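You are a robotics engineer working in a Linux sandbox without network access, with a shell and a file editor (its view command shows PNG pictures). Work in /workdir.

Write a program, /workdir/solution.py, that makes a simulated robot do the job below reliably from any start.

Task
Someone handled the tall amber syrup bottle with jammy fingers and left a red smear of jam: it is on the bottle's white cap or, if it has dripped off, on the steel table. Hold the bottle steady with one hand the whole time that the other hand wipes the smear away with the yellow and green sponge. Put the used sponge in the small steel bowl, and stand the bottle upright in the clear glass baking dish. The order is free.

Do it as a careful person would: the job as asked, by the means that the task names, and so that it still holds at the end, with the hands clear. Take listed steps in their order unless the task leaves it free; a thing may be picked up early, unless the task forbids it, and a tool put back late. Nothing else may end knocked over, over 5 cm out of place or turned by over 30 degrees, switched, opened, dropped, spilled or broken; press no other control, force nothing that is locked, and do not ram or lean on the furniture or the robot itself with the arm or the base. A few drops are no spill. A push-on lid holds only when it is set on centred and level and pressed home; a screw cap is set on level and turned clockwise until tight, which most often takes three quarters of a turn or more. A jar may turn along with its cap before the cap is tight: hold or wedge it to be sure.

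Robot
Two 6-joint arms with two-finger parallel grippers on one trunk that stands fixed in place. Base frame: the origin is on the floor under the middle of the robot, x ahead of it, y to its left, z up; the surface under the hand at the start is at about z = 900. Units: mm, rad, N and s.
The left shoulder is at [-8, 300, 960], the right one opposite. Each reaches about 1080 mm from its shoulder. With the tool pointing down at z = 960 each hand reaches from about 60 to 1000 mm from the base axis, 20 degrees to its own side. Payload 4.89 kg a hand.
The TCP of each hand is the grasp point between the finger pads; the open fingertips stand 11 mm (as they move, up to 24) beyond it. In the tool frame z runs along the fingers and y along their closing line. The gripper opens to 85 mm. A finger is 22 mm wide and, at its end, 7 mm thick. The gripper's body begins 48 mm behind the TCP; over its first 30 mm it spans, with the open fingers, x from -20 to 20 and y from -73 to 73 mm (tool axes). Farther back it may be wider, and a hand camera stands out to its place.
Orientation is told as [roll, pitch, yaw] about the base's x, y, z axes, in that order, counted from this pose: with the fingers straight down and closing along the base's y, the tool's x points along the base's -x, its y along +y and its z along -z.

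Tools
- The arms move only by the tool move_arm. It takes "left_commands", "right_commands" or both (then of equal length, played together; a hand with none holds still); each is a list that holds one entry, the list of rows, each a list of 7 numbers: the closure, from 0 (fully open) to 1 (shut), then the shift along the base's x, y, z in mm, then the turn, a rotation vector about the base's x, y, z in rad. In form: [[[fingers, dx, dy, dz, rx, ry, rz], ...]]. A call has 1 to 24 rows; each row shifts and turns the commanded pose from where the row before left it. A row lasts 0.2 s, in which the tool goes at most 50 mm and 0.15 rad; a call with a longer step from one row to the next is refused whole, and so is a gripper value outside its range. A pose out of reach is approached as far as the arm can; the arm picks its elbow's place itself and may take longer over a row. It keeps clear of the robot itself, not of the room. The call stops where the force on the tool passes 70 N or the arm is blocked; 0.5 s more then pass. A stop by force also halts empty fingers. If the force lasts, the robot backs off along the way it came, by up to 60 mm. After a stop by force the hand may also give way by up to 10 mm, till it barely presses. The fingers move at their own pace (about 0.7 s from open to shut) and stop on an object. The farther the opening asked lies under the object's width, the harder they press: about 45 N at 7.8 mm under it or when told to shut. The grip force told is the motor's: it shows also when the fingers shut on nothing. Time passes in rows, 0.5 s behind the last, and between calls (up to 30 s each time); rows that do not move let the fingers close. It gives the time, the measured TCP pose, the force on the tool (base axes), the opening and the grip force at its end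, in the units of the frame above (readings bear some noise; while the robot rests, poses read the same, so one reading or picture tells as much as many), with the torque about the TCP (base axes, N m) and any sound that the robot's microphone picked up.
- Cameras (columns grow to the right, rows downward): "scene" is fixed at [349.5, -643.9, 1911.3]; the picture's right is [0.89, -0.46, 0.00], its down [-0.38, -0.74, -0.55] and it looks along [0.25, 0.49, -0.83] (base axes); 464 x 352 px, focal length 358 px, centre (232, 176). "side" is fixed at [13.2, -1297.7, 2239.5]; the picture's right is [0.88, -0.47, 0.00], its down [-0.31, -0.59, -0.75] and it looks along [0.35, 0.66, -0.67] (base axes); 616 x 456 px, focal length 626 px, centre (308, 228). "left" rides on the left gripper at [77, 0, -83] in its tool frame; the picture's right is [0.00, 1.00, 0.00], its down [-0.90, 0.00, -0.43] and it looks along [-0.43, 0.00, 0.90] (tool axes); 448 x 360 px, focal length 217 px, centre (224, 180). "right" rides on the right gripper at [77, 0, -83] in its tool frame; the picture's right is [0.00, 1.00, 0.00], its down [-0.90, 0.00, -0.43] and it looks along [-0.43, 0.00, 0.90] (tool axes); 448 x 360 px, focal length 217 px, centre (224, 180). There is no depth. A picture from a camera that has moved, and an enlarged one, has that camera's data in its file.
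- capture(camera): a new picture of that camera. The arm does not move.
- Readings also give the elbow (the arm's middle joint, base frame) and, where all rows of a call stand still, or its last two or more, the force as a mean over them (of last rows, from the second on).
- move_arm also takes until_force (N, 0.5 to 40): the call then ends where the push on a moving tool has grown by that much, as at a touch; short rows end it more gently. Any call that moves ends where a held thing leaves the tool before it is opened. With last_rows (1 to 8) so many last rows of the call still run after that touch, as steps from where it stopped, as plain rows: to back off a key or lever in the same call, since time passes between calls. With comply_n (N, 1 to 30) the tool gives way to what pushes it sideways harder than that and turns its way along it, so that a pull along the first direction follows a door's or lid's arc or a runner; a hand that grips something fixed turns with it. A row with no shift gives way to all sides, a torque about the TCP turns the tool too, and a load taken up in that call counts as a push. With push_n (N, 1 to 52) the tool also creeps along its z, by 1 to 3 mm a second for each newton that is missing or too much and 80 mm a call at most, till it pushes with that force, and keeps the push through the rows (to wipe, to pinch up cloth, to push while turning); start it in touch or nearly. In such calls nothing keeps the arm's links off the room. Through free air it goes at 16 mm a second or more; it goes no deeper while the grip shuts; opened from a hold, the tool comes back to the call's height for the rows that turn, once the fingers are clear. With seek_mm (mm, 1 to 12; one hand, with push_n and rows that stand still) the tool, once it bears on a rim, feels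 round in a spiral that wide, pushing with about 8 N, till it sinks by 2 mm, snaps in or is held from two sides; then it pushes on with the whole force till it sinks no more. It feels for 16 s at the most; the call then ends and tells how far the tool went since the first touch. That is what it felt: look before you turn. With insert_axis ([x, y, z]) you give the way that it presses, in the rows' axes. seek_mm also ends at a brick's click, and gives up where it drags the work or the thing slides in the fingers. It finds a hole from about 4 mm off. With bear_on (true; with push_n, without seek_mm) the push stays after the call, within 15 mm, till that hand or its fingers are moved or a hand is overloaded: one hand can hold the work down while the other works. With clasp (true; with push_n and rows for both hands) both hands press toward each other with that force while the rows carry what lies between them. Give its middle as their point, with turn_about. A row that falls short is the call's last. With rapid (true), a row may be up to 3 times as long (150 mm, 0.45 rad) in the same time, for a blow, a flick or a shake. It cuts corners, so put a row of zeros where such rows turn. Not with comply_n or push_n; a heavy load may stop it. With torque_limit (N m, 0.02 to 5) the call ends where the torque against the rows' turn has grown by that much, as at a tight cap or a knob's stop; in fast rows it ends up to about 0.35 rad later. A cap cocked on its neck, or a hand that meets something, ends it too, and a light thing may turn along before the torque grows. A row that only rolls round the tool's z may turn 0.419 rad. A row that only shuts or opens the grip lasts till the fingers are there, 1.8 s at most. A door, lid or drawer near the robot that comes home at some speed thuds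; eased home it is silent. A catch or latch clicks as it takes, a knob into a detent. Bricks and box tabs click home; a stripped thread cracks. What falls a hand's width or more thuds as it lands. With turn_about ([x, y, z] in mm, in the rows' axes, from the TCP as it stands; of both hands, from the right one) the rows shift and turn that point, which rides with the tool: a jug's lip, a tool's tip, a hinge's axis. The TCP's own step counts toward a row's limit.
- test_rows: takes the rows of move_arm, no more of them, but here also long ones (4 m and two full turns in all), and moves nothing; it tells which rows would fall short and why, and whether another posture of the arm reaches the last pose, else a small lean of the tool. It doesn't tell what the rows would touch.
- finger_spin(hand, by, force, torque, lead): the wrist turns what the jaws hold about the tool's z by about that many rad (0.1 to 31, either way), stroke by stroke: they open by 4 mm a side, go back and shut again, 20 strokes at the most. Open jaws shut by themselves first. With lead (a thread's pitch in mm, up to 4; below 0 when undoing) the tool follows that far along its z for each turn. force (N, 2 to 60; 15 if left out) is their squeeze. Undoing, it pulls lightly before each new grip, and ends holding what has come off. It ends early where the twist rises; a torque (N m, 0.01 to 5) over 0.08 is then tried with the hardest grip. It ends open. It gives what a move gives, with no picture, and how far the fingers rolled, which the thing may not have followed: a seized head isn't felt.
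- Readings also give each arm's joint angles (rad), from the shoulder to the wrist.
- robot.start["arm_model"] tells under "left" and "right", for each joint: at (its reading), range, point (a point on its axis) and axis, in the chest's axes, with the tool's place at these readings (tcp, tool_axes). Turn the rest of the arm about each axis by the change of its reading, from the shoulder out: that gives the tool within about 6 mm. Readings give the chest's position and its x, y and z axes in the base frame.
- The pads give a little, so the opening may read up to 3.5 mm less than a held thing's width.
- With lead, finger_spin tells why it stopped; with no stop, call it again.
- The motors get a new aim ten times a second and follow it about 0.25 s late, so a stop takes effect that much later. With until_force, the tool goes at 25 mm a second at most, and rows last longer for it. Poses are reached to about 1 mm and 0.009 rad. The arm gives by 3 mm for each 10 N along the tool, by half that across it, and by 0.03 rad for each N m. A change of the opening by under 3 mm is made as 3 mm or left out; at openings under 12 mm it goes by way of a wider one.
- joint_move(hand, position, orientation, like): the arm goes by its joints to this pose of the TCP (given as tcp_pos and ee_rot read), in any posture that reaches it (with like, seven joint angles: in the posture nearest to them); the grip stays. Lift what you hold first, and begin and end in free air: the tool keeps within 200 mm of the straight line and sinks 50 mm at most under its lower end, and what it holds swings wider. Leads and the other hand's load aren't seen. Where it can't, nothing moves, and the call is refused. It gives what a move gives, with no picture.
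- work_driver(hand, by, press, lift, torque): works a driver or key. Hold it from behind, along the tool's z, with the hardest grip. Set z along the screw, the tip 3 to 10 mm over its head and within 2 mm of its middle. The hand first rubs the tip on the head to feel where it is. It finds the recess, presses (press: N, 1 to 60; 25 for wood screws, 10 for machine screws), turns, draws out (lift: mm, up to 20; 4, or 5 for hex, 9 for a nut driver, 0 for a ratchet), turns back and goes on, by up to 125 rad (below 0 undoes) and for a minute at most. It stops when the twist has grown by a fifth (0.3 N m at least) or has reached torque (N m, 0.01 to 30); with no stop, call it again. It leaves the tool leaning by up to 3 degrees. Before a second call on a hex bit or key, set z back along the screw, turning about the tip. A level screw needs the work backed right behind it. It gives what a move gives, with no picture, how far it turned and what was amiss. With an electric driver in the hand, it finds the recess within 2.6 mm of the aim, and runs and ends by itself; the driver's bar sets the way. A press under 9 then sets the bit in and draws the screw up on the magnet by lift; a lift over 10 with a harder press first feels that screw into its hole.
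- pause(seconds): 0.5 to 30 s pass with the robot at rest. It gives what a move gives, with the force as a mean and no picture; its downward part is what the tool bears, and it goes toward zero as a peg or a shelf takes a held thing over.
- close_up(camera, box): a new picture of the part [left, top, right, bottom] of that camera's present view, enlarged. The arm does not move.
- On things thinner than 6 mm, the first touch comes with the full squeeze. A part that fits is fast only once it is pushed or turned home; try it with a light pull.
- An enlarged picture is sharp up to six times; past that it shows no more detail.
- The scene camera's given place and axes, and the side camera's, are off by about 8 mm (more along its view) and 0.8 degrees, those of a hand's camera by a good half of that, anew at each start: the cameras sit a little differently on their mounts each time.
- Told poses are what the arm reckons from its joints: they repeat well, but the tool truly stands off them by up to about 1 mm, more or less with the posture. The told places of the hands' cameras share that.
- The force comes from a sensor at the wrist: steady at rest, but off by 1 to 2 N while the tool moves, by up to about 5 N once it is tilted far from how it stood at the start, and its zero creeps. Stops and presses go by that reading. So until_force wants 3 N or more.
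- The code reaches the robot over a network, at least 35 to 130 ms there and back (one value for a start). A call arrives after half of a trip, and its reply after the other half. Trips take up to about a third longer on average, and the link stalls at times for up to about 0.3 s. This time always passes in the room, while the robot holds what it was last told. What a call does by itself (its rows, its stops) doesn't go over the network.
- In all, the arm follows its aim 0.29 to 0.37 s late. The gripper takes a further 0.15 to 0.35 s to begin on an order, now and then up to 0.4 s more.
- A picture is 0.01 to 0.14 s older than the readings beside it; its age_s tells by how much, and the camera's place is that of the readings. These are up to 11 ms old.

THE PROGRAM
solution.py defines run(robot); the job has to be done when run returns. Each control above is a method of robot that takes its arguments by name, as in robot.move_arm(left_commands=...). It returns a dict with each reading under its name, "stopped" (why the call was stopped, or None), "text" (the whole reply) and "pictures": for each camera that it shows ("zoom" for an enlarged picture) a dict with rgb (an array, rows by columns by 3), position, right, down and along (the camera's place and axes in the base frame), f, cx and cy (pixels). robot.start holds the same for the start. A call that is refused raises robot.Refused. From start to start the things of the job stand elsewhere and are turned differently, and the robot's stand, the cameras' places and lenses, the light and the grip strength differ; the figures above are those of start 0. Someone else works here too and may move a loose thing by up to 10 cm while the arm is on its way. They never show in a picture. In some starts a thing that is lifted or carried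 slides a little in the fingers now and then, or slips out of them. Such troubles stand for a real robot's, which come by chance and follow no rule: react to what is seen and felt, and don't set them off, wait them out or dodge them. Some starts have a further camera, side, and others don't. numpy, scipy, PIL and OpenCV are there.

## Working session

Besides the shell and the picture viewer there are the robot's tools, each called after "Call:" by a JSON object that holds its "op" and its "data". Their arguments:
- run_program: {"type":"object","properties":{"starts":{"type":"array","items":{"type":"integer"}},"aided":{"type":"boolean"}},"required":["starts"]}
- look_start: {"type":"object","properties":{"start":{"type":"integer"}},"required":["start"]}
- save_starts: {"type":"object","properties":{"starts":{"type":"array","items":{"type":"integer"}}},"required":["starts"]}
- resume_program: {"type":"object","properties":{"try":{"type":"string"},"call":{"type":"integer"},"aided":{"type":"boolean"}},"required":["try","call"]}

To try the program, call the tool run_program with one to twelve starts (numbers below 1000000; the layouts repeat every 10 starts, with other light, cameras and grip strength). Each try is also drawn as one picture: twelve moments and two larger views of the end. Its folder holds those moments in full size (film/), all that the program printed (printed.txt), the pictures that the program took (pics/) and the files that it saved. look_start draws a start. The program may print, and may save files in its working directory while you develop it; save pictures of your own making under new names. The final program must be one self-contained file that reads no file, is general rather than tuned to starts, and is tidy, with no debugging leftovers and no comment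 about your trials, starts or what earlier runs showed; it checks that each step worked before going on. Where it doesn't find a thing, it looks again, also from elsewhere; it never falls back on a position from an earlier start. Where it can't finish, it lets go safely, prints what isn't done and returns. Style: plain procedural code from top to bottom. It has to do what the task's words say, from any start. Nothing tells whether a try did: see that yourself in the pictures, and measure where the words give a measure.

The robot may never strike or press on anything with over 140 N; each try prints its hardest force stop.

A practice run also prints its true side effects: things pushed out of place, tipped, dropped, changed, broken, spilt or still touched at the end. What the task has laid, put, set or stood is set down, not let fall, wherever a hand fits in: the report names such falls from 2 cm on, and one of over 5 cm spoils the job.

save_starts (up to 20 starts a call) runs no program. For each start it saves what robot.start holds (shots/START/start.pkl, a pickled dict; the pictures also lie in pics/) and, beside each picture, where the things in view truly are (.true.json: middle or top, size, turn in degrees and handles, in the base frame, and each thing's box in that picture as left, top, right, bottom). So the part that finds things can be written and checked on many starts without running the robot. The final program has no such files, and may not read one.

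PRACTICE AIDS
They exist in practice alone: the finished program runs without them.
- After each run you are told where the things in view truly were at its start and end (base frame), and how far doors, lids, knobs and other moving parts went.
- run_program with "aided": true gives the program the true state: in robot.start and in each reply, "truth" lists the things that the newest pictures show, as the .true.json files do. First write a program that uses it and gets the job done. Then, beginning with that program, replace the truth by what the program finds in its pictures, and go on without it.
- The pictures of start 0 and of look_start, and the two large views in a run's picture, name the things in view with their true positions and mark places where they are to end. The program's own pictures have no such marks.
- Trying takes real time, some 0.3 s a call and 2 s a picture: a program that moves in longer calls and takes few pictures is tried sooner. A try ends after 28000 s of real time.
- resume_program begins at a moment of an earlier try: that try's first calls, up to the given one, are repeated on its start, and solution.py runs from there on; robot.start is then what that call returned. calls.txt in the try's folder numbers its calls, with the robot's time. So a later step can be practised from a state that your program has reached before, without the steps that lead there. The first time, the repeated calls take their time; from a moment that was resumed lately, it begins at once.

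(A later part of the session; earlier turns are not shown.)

```bash
cd /workdir && cat -n dev/main.py | sed -n 1,500p
```

```text
     1	"""Wipe the jam away while the syrup bottle is held, put the sponge in the bowl and stand the bottle in the dish.
     2	
     3	The left hand, held level, takes the bottle round its body. The right hand, pointing down, works the sponge.
     4	Things are found by laying their known outlines and colours over the pictures. Units: mm, rad and N.
     5	"""
     6	from types import SimpleNamespace
     7	
     8	import cv2
     9	import numpy as np
    10	from scipy import ndimage
    11	from scipy.signal import fftconvolve
    12	from scipy.spatial.transform import Rotation
    13	
    14	UP = np.array([0.0, 0.0, 1.0])
    15	
    16	# Sizes of the things; heights count from the table.
    17	BOTTLE_R, BOTTLE_H, SHOULDER_H, SHOULDER_SLOPE = 40.0, 275.0, 216.5, -0.5
    18	CAP_R, CAP_H = 25.0, 19.0
    19	BOWL_R, BOWL_H, BOWL_SEAT = 71.0, 58.0, 21.0
    20	DISH_L, DISH_W, DISH_H, DISH_FLOOR = 321.0, 221.0, 54.0, 3.5
    21	SPONGE_LIES = np.array([[90.0, 60.0, 32.0], [90.0, 32.0, 60.0], [60.0, 32.0, 90.0]])  # flat, on a side, on an end
    22	
    23	# The furniture; depths count from the splashback, which is looked for at each start.
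    24	TABLE, TABLE_DEPTH, SPLASHBACK_H, HANDLES_DEPTH = 900.0, 690.0, 106.0, 275.0
    25	
    26	# The arms: where they stand, the wrist's distance behind the TCP and its offset from the plane of the arm.
    27	BASES = {"left": np.array([60.0, 420.0]), "right": np.array([60.0, -420.0])}
    28	TOOL_LENGTH, WRIST_OFFSET, CAMERA_OFFSET, WIDE_OPEN = 242.0, 127.0, 77.0, 85.0
    29	LOW_REACH, HIGH_REACH = 835.0, 705.0  # with the tool straight down, near the table and over the cap
    30	TOOL_DOWN = np.diag([-1.0, 1.0, -1.0])
    31	
    32	# How the hands work.
    33	LOW_Z = TABLE + 115       # the right hand passes over the bowl and under the cabinet
    34	HIGH_Z = TABLE + 350      # either hand passes over the bottle
    35	VIEW_Z = TABLE + 445
    36	GRIP_H, STANDOFF, CARRY_H = 167.0, 150.0, 85.0
    37	SPONGE_SINK = 8.0         # the shutting fingers carry the sponge this far along
    38	WIPE_FORCE = 6.0
    39	HAND_YAWS = [0.0, 0.8, -0.8, 1.6, -1.6]
    40	
    41	# The map of the table on which things are sought.
    42	CELL = 3.0
    43	MAP = np.stack(np.meshgrid(np.arange(120, 1020, CELL), np.arange(-800, 700, CELL), indexing="ij"), -1)
    44	DISH_YAWS = np.radians(np.arange(0, 180, 4))
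    45	
    46	
    47	# ---------------------------------------------------------------- geometry
    48	
    49	def unit(angle):
    50	    return np.stack([np.cos(angle), np.sin(angle)], -1)
    51	
    52	
    53	def at(places, z):
    54	    places = np.asarray(places, float)[..., :2]
    55	    return np.concatenate([places, np.broadcast_to(z, places.shape[:-1])[..., None]], -1)
    56	
    57	
    58	def apart(a, b):
    59	    return np.linalg.norm(np.asarray(a)[..., :2] - np.asarray(b)[..., :2], axis=-1)
    60	
    61	
    62	def lattice(*axes):
    63	    return np.stack(np.meshgrid(*axes, indexing="ij"), -1)
    64	
    65	
    66	def outside_dish(places, dish):
    67	    """How far places lie outside the rim of the dish (x, y, yaw); below 0 inside it."""
    68	    offsets = np.asarray(places)[..., :2] - dish[:2]
    69	    return np.maximum(abs(offsets @ unit(dish[2])) - DISH_L / 2, abs(offsets @ unit(dish[2] + np.pi / 2)) - DISH_W / 2)
    70	
    71	
    72	def climb(score, start, reach, steps):
    73	    """Best point of a score near start, and its value: a lattice over the whole reach, then two finer ones."""
    74	    best = np.array(start, float)
    75	    for count in (steps, 7, 7):
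    76	        tries = best + lattice(*[np.linspace(-reach, reach, count)] * len(best)).reshape(-1, len(best))
    77	        values = score(tries)
    78	        best, reach = tries[values.argmax()], reach * 2 / (count - 1)
    79	    return best, values.max()
    80	
    81	
    82	# ---------------------------------------------------------------- pictures
    83	
    84	def project(pic, points):
    85	    """Array indices (column, row) of base-frame points; far outside the picture for points behind the camera."""
    86	    offsets = np.asarray(points) - pic["position"]
    87	    depth = np.maximum(offsets @ pic["along"], 1e-3)
    88	    return np.stack([pic["cx"] + pic["f"] * (offsets @ pic["right"]) / depth,
    89	                     pic["cy"] + pic["f"] * (offsets @ pic["down"]) / depth], -1) - 0.5
    90	
    91	
    92	def sample(pic, image, points):
    93	    """Values of a one-channel image of this picture where it shows the points; 0 outside it."""
    94	    pixels = project(pic, points)
    95	    return ndimage.map_coordinates(image * np.float32(1), [pixels[..., 1], pixels[..., 0]], order=1)
    96	
    97	
    98	def tints(pic):
    99	    """Logarithms of red over green and of green over blue."""
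   100	    red, green, blue = np.log(cv2.GaussianBlur(pic["rgb"].astype(np.float32), (0, 0), 0.8) + 5).transpose(2, 0, 1)
   101	    return red - green, green - blue
   102	
   103	
   104	def jam_pixels(pic):
   105	    red, yellow = tints(pic)
   106	    return (red - np.maximum(yellow, 0) > 0.33) & (pic["rgb"][..., 0] > 40)
   107	
   108	
   109	def sponge_pixels(pic):
   110	    """The green and the yellow pixels, judged against the picture's own colour cast."""
   111	    red, yellow = tints(pic)
   112	    lit = pic["rgb"][..., 1] > 15
   113	    return lit & (red < np.median(red) - 0.3) & (yellow > np.median(yellow)), lit & (yellow > np.median(yellow) + 0.33)
   114	
   115	
   116	def edge_field(rgb, spread):
   117	    """The squared complex gradient (twice the edge's angle) and its energy, both smoothed."""
   118	    image = cv2.GaussianBlur(np.log(rgb.astype(np.float32) + 20), (0, 0), 0.8)
   119	    slope = cv2.Sobel(image, -1, 1, 0, scale=1 / 8) + 1j * cv2.Sobel(image, -1, 0, 1, scale=1 / 8)
   120	    return [ndimage.gaussian_filter(part.mean(2), spread) for part in (slope ** 2, abs(slope) ** 2)]
   121	
   122	
   123	def broad_edges(rgb, spread=1.0):
   124	    doubled, energy = edge_field(rgb, spread)
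   125	    return doubled / (energy + 0.015 ** 2)
   126	
   127	
   128	def sharp_edges(rgb):
   129	    doubled, energy = edge_field(rgb, 0.5)
   130	    return doubled / (ndimage.maximum_filter(energy, 5) + 0.01 ** 2)
   131	
   132	
   133	def outline_score(pic, edges, points, tangents):
   134	    """How well outlines (their points along the last axis but one) lie on the picture's edges; 1 at best."""
   135	    step = project(pic, points + tangents) - project(pic, points)
   136	    return -(sample(pic, edges, points) * np.exp(-2j * np.arctan2(step[..., 1], step[..., 0]))).real.mean(-1)
   137	
   138	
   139	def ring_outline(places, radius, z, count):
   140	    angles = np.linspace(0, 2 * np.pi, count, endpoint=False)
   141	    return at(places[:, None] + radius * unit(angles), z), at(unit(angles + np.pi / 2), 0)
   142	
   143	
   144	def bottle_outline(pic, places):
   145	    """The cap's rim and the sides of body, shoulder and cap, as this camera would see a bottle standing at each place."""
   146	    heights = np.tile(np.r_[np.linspace(40, SHOULDER_H - 5, 16), np.linspace(SHOULDER_H + 7, SHOULDER_H + 32, 5),
   147	                            BOTTLE_H - np.linspace(3, CAP_H - 3, 4)], 2)
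   148	    on_cap = heights > BOTTLE_H - CAP_H
   149	    slopes = np.where((heights > SHOULDER_H) & ~on_cap, SHOULDER_SLOPE, 0)
   150	    radii = np.where(on_cap, CAP_R, BOTTLE_R + slopes * (heights - SHOULDER_H))
   151	    away, above = pic["position"][:2] - places[:, None], pic["position"][2] - TABLE - heights
   152	    graze = np.arccos(np.clip((radii + slopes * above) / (np.linalg.norm(away, axis=-1) + 1e-6), -1, 1))
   153	    outward = unit(np.arctan2(away[..., 1], away[..., 0]) + graze * np.repeat([-1, 1], len(radii) // 2))
   154	    rim, tangents = ring_outline(places, CAP_R, TABLE + BOTTLE_H, 20)
   155	    return (np.concatenate([rim, at(places[:, None] + radii[:, None] * outward, TABLE + heights)], 1),
   156	            np.concatenate([np.broadcast_to(tangents, rim.shape), at(slopes[:, None] * outward, 1.0)], 1))
   157	
   158	
   159	def camera_error(pic, tcp, axes):
   160	    """How far a hand's camera stands from its told place (tool axes), from the open finger pads in its picture."""
   161	    points, tangents = [], []
   162	    for a, b in (((11, 42.5, 9), (11, 42.5, -24)), ((11, 49.5, 9), (11, 49.5, -24)), ((-11, 42.5, 9), (-11, 42.5, -24)),
   163	                 ((9, 42.5, 11), (-9, 42.5, 11)), ((11, 43.5, 11), (11, 48.5, 11))):
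   164	        for mirror in ((1, 1, 1), (1, -1, 1)):
   165	            points.append(np.linspace(a, b, 8) * mirror)
   166	            tangents.append(np.tile(np.sign(np.subtract(b, a)), (8, 1)))
   167	    points, tangents, error = np.vstack(points), np.vstack(tangents) @ axes.T, np.zeros(3)
   168	    for edges, reach, steps in ((broad_edges(pic["rgb"]), 20, 27), (sharp_edges(pic["rgb"]), 4, 11)):
   169	        error, _ = climb(lambda e: outline_score(pic, edges, tcp + (points - e[:, None]) @ axes.T, tangents),
   170	                         error, reach, steps)
   171	    return error
   172	
   173	
   174	def fit_bottle(pic, expected):
   175	    """The place of the upright bottle in a hand camera's picture from near by, or None."""
   176	    place = expected
   177	    for edges, reach, steps in ((broad_edges(pic["rgb"], 1.5), 130, 91), (sharp_edges(pic["rgb"]), 9, 37)):
   178	        place, score = climb(lambda p: outline_score(pic, edges, *bottle_outline(pic, p)), place, reach, steps)
   179	    return place if score > (0.18 if apart(place, expected) < 20 else 0.34) else None
   180	
   181	
   182	def fit_cap(pic, place):
   183	    edges = broad_edges(pic["rgb"], 2.0)
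   184	    return climb(lambda p: outline_score(pic, edges, *ring_outline(p, CAP_R, TABLE + BOTTLE_H, 72)), place, 15, 31)
   185	
   186	
   187	def fit_bowl(pic, expected):
   188	    """The bowl's place in a picture from just above it, or None. The hand and the sponge may hide half of the rim."""
   189	    brightness = pic["rgb"].max(2)
   190	    hidden = sponge_pixels(pic)[0] | (brightness < 0.5 * np.median(brightness[:len(brightness) // 3]))
   191	    edges = broad_edges(pic["rgb"], 1.5) * ~ndimage.maximum_filter(ndimage.minimum_filter(hidden, 9), 33)
   192	
   193	    def best_half(places):
   194	        points, tangents = ring_outline(places, BOWL_R, TABLE + BOWL_H, 96)
   195	        arcs = outline_score(pic, edges, points.reshape(-1, 12, 8, 3), tangents.reshape(12, 8, 3))
   196	        return np.sort(arcs, 1)[:, 6:].mean(1)
   197	
   198	    place, score = climb(best_half, expected, 120, 81)
   199	    return place if score > (0.45 if apart(place, expected) < 20 else 0.53) else None
   200	
   201	
   202	def fit_splashback(pics):
   203	    """The x of the splashback: roughly from its two bright lines and the table's front edge, then from that edge alone."""
   204	    def best_fit(xs, lines):
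   205	        total = sum(outline_score(pic, broad_edges(pic["rgb"]), at(lattice(xs - depth, ys), TABLE + height), [0, 1, 0])
   206	                    for pic in pics for depth, height in lines)
   207	        return xs[ndimage.gaussian_filter1d(total, 2).argmax()], total.max()
   208	
   209	    ys, front_edge = np.arange(-500, 500, 10.0), (TABLE_DEPTH, 0)
   210	    rough, _ = best_fit(np.arange(800, 1030, 2.0), [front_edge, (0, 6), (0, SPLASHBACK_H)])
   211	    fine, score = best_fit(rough + np.arange(-18, 19, 1.0), [front_edge])
   212	    return fine if score > 0.5 else rough
   213	
   214	
   215	def fit_sponge(pic, place, floor):
   216	    """Middle, yaw and (length, width, height) of the sponge near this place in a picture from above, or None."""
   217	    top, eye = floor + SPONGE_LIES[0, 2], pic["position"]
   218	    span = np.arange(-170, 171, 1.0)
   219	    places = place[:2] + lattice(span, span)
   220	    green, yellow = sponge_pixels(pic)
   221	    for pixels, least, most in ((green, 3500, 16000), (green | yellow, 2500, 11000)):
   222	        labels, count = ndimage.label(ndimage.median_filter(sample(pic, pixels, at(places, top)), 7) > 0.5)
   223	        blobs = [places[labels == k + 1] for k in range(count)]
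   224	        for blob in sorted([b for b in blobs if least < len(b) < most], key=lambda b: apart(b.mean(0), place)):
   225	            _, sides, degrees = cv2.minAreaRect(blob.astype(np.float32))
   226	            if len(blob) < 0.75 * sides[0] * sides[1] or not 70 < max(sides) < 160:
   227	                continue
   228	            yaw = np.radians(degrees) + (np.pi / 2 if sides[0] < sides[1] else 0)
   229	            scales = (eye[2] - floor - SPONGE_LIES[:, 2]) / (eye[2] - top)
   230	            if pixels is green and len(blob) > 7200:  # it looks too large, so it lies higher
   231	                scales *= np.sqrt(5600 / len(blob))
   232	            lie = 0 if pixels is green else abs(SPONGE_LIES[:, 1] / scales - min(sides)).argmin()
   233	            # The sides and their mirror image widen the blob toward the camera, so only its far edges count.
   234	            axes = unit(np.array([yaw, yaw + np.pi / 2]))
   235	            spread = (blob - eye[:2]) * scales[lie] @ axes.T
   236	            half = SPONGE_LIES[lie, :2] / 2
   237	            middle = np.where(spread.mean(0) > 0, spread.max(0) - half, spread.min(0) + half)
   238	            return eye[:2] + middle @ axes, yaw, SPONGE_LIES[lie]
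   239	    return None
   240	
   241	
   242	def cap_edge_z(pic, axis):
   243	    """The z where the held bottle's amber meets its white cap, or None while that is above the picture."""
   244	    toward = (pic["position"][:2] - axis[:2]) / apart(pic["position"], axis)
   245	    heights = axis[2] + np.arange(-20, 100, 1.0)
   246	    across = np.linspace(-12, 12, 13)[:, None] * [-toward[1], toward[0]]
   247	    front = at(np.broadcast_to(axis[:2] + CAP_R * toward + across, (len(heights), 13, 2)), heights[:, None])
   248	    seen = project(pic, front)[..., 1].min(1) > 0
   249	    heights, amber = heights[seen], np.percentile(sample(pic, tints(pic)[1], front[seen]), 80, axis=1)
   250	    white = ndimage.binary_opening(amber < np.percentile(amber, 90) - 0.2, np.ones(4))
   251	    return heights[white.argmax()] if white.any() else None
   252	
   253	
   254	# ---------------------------------------------------------------- maps of where a thing may be
   255	
   256	def plan_edges(pic, z):
   257	    """Edges of the picture as laid on the map at height z, without the long lines of the furniture."""
   258	    pixels = project(pic, at(MAP, z)).astype(np.float32)
   259	    seen = sample(pic, np.ones(pic["rgb"].shape[:2]), at(MAP, z)) > 0.5
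   260	    flat = cv2.remap(pic["rgb"], pixels[..., 0], pixels[..., 1], cv2.INTER_LINEAR, borderMode=cv2.BORDER_REPLICATE)
   261	    edges = broad_edges(flat) * seen
   262	    return edges - np.minimum(ndimage.grey_closing(ndimage.uniform_filter1d(edges.real, 9, 1), (1, 130)), 0)
   263	
   264	
   265	def plan_score(edges, runs):
   266	    """For each cell, how well an outline about it lies on the edges. Each of its runs of points has to do its part."""
   267	    roots = []
   268	    for points in runs:
   269	        step, size = np.gradient(points, axis=0), int(abs(points).max() / CELL) + 1
   270	        stamp = np.zeros((2 * size + 1, 2 * size + 1), np.complex64)
   271	        np.add.at(stamp, tuple((size - np.round(points / CELL).astype(int)).T),
   272	                  -np.exp(-2j * np.arctan2(step[:, 0], step[:, 1])) / len(points))
   273	        roots.append(np.sqrt(np.maximum(fftconvolve(edges, stamp, "same").real, 0)))
   274	    return np.mean(roots, 0) ** 2
   275	
   276	
   277	def bottle_map(pic):
   278	    places, yellow = MAP[::2, ::2], tints(pic)[1]
   279	    amber = np.clip((yellow - np.median(yellow) - 0.08) / 0.12, 0, 1)
   280	    colour = np.mean([sample(pic, amber, at(places, TABLE + h)) for h in np.linspace(20, SHOULDER_H, 8)], 0)
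   281	    scores, likely = np.zeros(colour.shape), colour > 0.4
   282	    scores[likely] = outline_score(pic, broad_edges(pic["rgb"]), *bottle_outline(pic, places[likely]))
   283	    return np.kron(np.maximum(scores, 0) * colour, np.ones((2, 2)))
   284	
   285	
   286	def bowl_map(pic):
   287	    return plan_score(plan_edges(pic, TABLE + BOWL_H), np.split(BOWL_R * unit(np.linspace(0, 2 * np.pi, 160)), 8))
   288	
   289	
   290	def dish_map(pic):
   291	    """One map for each of DISH_YAWS."""
   292	    edges, run, maps = plan_edges(pic, TABLE + DISH_H), np.linspace(-1, 1, 90)[:, None], []
   293	    for yaw in DISH_YAWS:
   294	        along, across = unit(yaw) * DISH_L / 2, unit(yaw + np.pi / 2) * DISH_W / 2
   295	        maps.append(plan_score(edges, [s * a + 0.85 * run * b for a, b in ((along, across), (across, along))
   296	                                       for s in (-1, 1)]))
   297	    return np.array(maps)
   298	
   299	
   300	def sponge_map(pic):
   301	    """Green counts in full, yellow only beside some green."""
   302	    green, yellow = [sample(pic, pixels, at(MAP, TABLE + 30)) for pixels in sponge_pixels(pic)]
   303	    beside = np.clip(ndimage.uniform_filter(green, 45) / 0.005, 0.3, 0.8)
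   304	    return ndimage.gaussian_filter(np.maximum(green, yellow * beside), 20 / CELL)
   305	
   306	
   307	def agree(pics, thing_map):
   308	    """The pictures' maps joined, each allowed the error of its camera."""
   309	    total = 0
   310	    for pic in pics:
   311	        slack = 3 if pic["on_hand"] else 11
   312	        loose = ndimage.maximum_filter(thing_map(pic), slack, axes=(-2, -1))
   313	        total = total + ndimage.uniform_filter(loose ** 2, slack, axes=(-2, -1)) * (1 if pic["on_hand"] else 0.6)
   314	    return np.sqrt(np.maximum(total, 0))
   315	
   316	
   317	def locate(job, name, pics):
   318	    """Where the pictures show this thing on the table, or None. The dish comes with its yaw."""
   319	    thing_map, least, radius = {"bottle": (bottle_map, 0.65, 35), "dish": (dish_map, 0.5, 95),
   320	                                "bowl": (bowl_map, 0.45, 55), "sponge": (sponge_map, 0.55, 15)}[name]
   321	    possible = (MAP[..., 0] > job.wall - TABLE_DEPTH) & (MAP[..., 0] < job.wall - radius)
   322	    if name == "bowl":
   323	        possible &= (outside_dish(MAP, job.dish) > 40) & (apart(MAP, job.bottle) > 85)
   324	    scores = agree(pics, thing_map) * possible
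   325	    if scores.max() < least:
   326	        return None
   327	    *turn, row, column = np.unravel_index(scores.argmax(), scores.shape)
   328	    return np.r_[MAP[row, column], DISH_YAWS[turn]]
   329	
   330	
   331	def jam_on_cap(job, pics):
   332	    around = at(job.bottle + lattice(*[np.arange(-40, 41, 2.0)] * 2), TABLE + BOTTLE_H)
   333	    return any(sample(pic, jam_pixels(pic), around).sum() > 10 for pic in pics if pic["on_hand"])
   334	
   335	
   336	def jam_on_table(job, pics, witnesses):
   337	    """The places on the table where so many pictures show jam; what lies behind the cap doesn't count."""
   338	    votes, red = 0, False
   339	    for pic in pics:
   340	        eye = pic["position"]
   341	        at_cap_height = eye[:2] + (MAP - eye[:2]) * (eye[2] - TABLE - BOTTLE_H) / (eye[2] - TABLE)
   342	        seen = (sample(pic, jam_pixels(pic), at(MAP, TABLE + 3)) > 0.3) & (apart(at_cap_height, job.bottle) > 50)
   343	        votes, red = votes + ndimage.maximum_filter(seen, 7 if pic["on_hand"] else 15), red | seen
   344	    on_table = (MAP[..., 0] > job.wall - TABLE_DEPTH) & (MAP[..., 0] < job.wall - 20) & (abs(MAP[..., 1]) < 430)
   345	    return MAP[red & on_table & (votes >= witnesses)]
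   346	
   347	
   348	# ---------------------------------------------------------------- moving the arms
   349	
   350	def tcp(job, hand):
   351	    return np.array(job.reading[hand + "_tcp_pos"])
   352	
   353	
   354	def tool_axes(job, hand):
   355	    return Rotation.from_euler("xyz", job.reading[hand + "_ee_rot"]).as_matrix() @ TOOL_DOWN
   356	
   357	
   358	def swing_limit(job):
   359	    """How far an arm may swing outward before its shoulder meets the table's edge."""
   360	    return np.clip((job.wall - TABLE_DEPTH - 122) / 200, 0.0, 0.9)
   361	
   362	
   363	def down_axes(job, place, yaw, tilt=0.0):
   364	    """The right tool pointing down, tilted toward its yaw, and leant as far as the arm's swing and reach demand."""
   365	    axes = Rotation.from_euler("yz", [-tilt, yaw]).as_matrix() @ TOOL_DOWN
   366	    out = at(place[:2] - BASES["right"], 0)
   367	    for way, limit in ((at(unit(-np.pi / 2 - swing_limit(job)), 0), -WRIST_OFFSET), (out / np.linalg.norm(out), LOW_REACH)):
   368	        lean = max(0.0, np.arcsin(np.clip((out @ way - limit) / TOOL_LENGTH, -1, 1)) - np.arcsin(axes[:, 2] @ way))
   369	        if lean > 0.9:
   370	            raise RuntimeError(f"the right hand can't reach {np.round(place)}")
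   371	        axes = Rotation.from_rotvec(lean * np.cross(way, UP)).as_matrix() @ axes
   372	    return axes
   373	
   374	
   375	def level_axes(heading):
   376	    """The left tool pointing along this heading and a little down, with its camera on top."""
   377	    return Rotation.from_euler("yz", [np.pi / 2 - 0.1, heading + np.pi]).as_matrix() @ TOOL_DOWN
   378	
   379	
   380	def left_heading(job, place):
   381	    """The heading along which the left hand can go in to a bottle at this place and back out, or None."""
   382	    headings = np.radians(np.arange(-70, 31, 2.0))
   383	    wrists = place[:2] - (TOOL_LENGTH + np.array([0, STANDOFF]))[:, None, None] * unit(headings)
   384	    out, radii = wrists - BASES["left"], apart(wrists, BASES["left"])
   385	    swings = np.arctan2(out[..., 1], out[..., 0]) + np.arcsin(WRIST_OFFSET / np.maximum(radii, WRIST_OFFSET))
   386	    fits = ((radii > 200) & (radii < 750) & (swings < swing_limit(job)) & (abs(headings - swings) < 1.1)
   387	            & (apart(wrists, [0, 0]) > 180) & (wrists[..., 1] > -60)).all(0)
   388	    straight = np.arctan2(*(place[:2] - BASES["left"])[::-1])
   389	    return min(headings[fits], key=lambda h: abs(h - straight), default=None)
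   390	
   391	
   392	def send(job, hand, steps, **options):
   393	    """Play these shifts and turns. Gives why they ended early, or None."""
   394	    for first in range(0, len(steps), 24):
   395	        rows = [[job.closure[hand], *map(float, step)] for step in steps[first:first + 24]]
   396	        job.reading = job.robot.move_arm(**{hand + "_commands": [rows]}, **options)
   397	        if job.reading["stopped"]:
   398	            return job.reading["stopped"]
   399	    return None
   400	
   401	
   402	def glide(job, hand, goal, axes=None, pace=25.0, **options):
   403	    """Go straight to a pose at pace mm a row. Gives why the move ended early, or None."""
   404	    now, shift = tool_axes(job, hand), goal - tcp(job, hand)
   405	    turn = np.zeros(3) if axes is None else Rotation.from_matrix(axes @ now.T).as_rotvec()
   406	    if hand == "right" and axes is not None:
   407	        yaw_change = np.arctan2(-axes[0, 1], axes[1, 1]) - np.arctan2(-now[0, 1], now[1, 1])
   408	        if abs(yaw_change) > 2 and yaw_change * turn[2] < 0:  # the short way round would pass the last joint's end
   409	            turn *= 1 - 2 * np.pi / np.linalg.norm(turn)
   410	    count = int(np.ceil(max(np.linalg.norm(shift) / pace, np.linalg.norm(turn) / 0.13, 1)))
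   411	    return send(job, hand, np.tile(np.r_[shift, turn] / count, (count, 1)), **options)
   412	
   413	
   414	def move(job, hand, goal, axes=None, pace=25.0):
   415	    """A move through free air, which has to arrive. It goes on if it was only ended by losing what the hand held."""
   416	    stopped = glide(job, hand, goal, axes, pace)
   417	    if stopped and "left the tool" in stopped:
   418	        stopped = glide(job, hand, goal, axes, pace)
   419	    if stopped or np.linalg.norm(tcp(job, hand) - goal) > 12:
   420	        raise RuntimeError(f"the {hand} hand didn't get to {np.round(goal)}: {stopped or 'out of reach'}")
   421	
   422	
   423	def settle(job):
   424	    job.reading = job.robot.pause(seconds=0.5)
   425	
   426	
   427	def set_opening(job, hand, opening):
   428	    job.closure[hand] = float(1 - opening / WIDE_OPEN)
   429	    send(job, hand, np.zeros((3, 6)))
   430	
   431	
   432	def holds(job, hand):
   433	    return job.closure[hand] > 0.4 and job.reading[hand + "_grasp_force"] > 1.5 and job.reading[hand + "_opening"] > 8
   434	
   435	
   436	def lane_y(bottle):
   437	    """To the right of this line the right hand can move and turn freely."""
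   438	    return min(bottle[1] - 230, -150)
   439	
   440	
   441	def travel(job, goal, yaw, tilt=0.0):
   442	    """Bring the right hand to a low or high pose: up and down only before the cabinet, and round the bottle when low."""
   443	    here, lane = tcp(job, "right"), lane_y(job.bottle)
   444	    high = [p[2] > TABLE + BOTTLE_H for p in (here, goal)]
   445	    if not all(high) and (any(high) or apart(here, goal) > 40 or abs(yaw - job.yaw) > 0.6):
   446	        if here[1] > lane + 10:
   447	            move(job, "right", np.array([here[0], lane, here[2]]))
   448	        way = []
   449	        if any(high):
   450	            low = here if high[1] else goal
   451	            column = [np.clip(low[0], 380, job.wall - HANDLES_DEPTH - 110), min(max(low[1], -300), lane)]
   452	            move(job, "right", at(column, here[2]), down_axes(job, np.array(column), job.yaw))
   453	            way.append(at(column, goal[2]))
   454	        if goal[1] > lane + 10:
   455	            way.append(np.array([goal[0], lane, goal[2]]))
   456	        for point in way:
   457	            move(job, "right", point, down_axes(job, point, yaw, tilt))
   458	    move(job, "right", goal, down_axes(job, goal, yaw, tilt))
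   459	    job.yaw = yaw
   460	
   461	
   462	def room_for_hand(job, place, yaw, bottle, heading):
   463	    """Seen from above: the least gap of the low right hand, coming from its lane, to the left arm and the splashback."""
   464	    wrist = bottle - TOOL_LENGTH * unit(heading)
   465	    out = wrist - BASES["left"]
   466	    swing = np.arctan2(out[1], out[0]) + np.arcsin(min(WRIST_OFFSET / np.linalg.norm(out), 1))
   467	    forearm = wrist + WRIST_OFFSET * unit(swing + np.pi / 2)
   468	    left = [(bottle - back * unit(heading), r) for back, r in ((0, 45), (50, 73), (120, 50), (180, 50), (250, 55))]
   469	    left += [((wrist + forearm) / 2, 55), (forearm, 60), (forearm - 100 * unit(swing), 50)]
   470	    out = place - BASES["right"]
   471	    swing = np.arctan2(out[1], out[0]) - np.arcsin(min(WRIST_OFFSET / np.linalg.norm(out), 1))
   472	    lowest = [(48 * unit(yaw + np.pi / 2), 25), (-48 * unit(yaw + np.pi / 2), 25), (-85 * unit(yaw), 30)]
   473	    higher = [(np.zeros(2), 50), (40 * unit(yaw), 28), (-110 * unit(swing), 50)]
   474	    way = np.linspace([place[0], min(place[1], lane_y(bottle))], place, 12)
   475	    return min([apart(way + offset, middle).min() - r - other for offset, r in lowest + higher for middle, other in left]
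   476	               + [job.wall - place[0] - offset[0] - r + 10 for offset, r in lowest])
   477	
   478	
   479	# ---------------------------------------------------------------- looking
   480	
   481	def placed(job, camera, pic):
   482	    """The picture with the place of a hand's camera put right."""
   483	    if camera not in BASES:
   484	        return dict(pic, on_hand=False)
   485	    return dict(pic, on_hand=True, position=pic["position"] + tool_axes(job, camera) @ job.camera_error[camera])
   486	
   487	
   488	def look(job, camera, calibrate=False):
   489	    if camera in BASES:
   490	        settle(job)
   491	    pic = job.robot.capture(camera=camera)["pictures"][camera]
   492	    if calibrate:
   493	        job.camera_error[camera] = camera_error(pic, tcp(job, camera), tool_axes(job, camera))
   494	    return placed(job, camera, pic)
   495	
   496	
   497	def look_closely(job, camera, point, radius):
   498	    """An enlarged picture of what lies within this radius of the point."""
   499	    pic = look(job, camera)
   500	    size = np.array(pic["rgb"].shape[1::-1])
```

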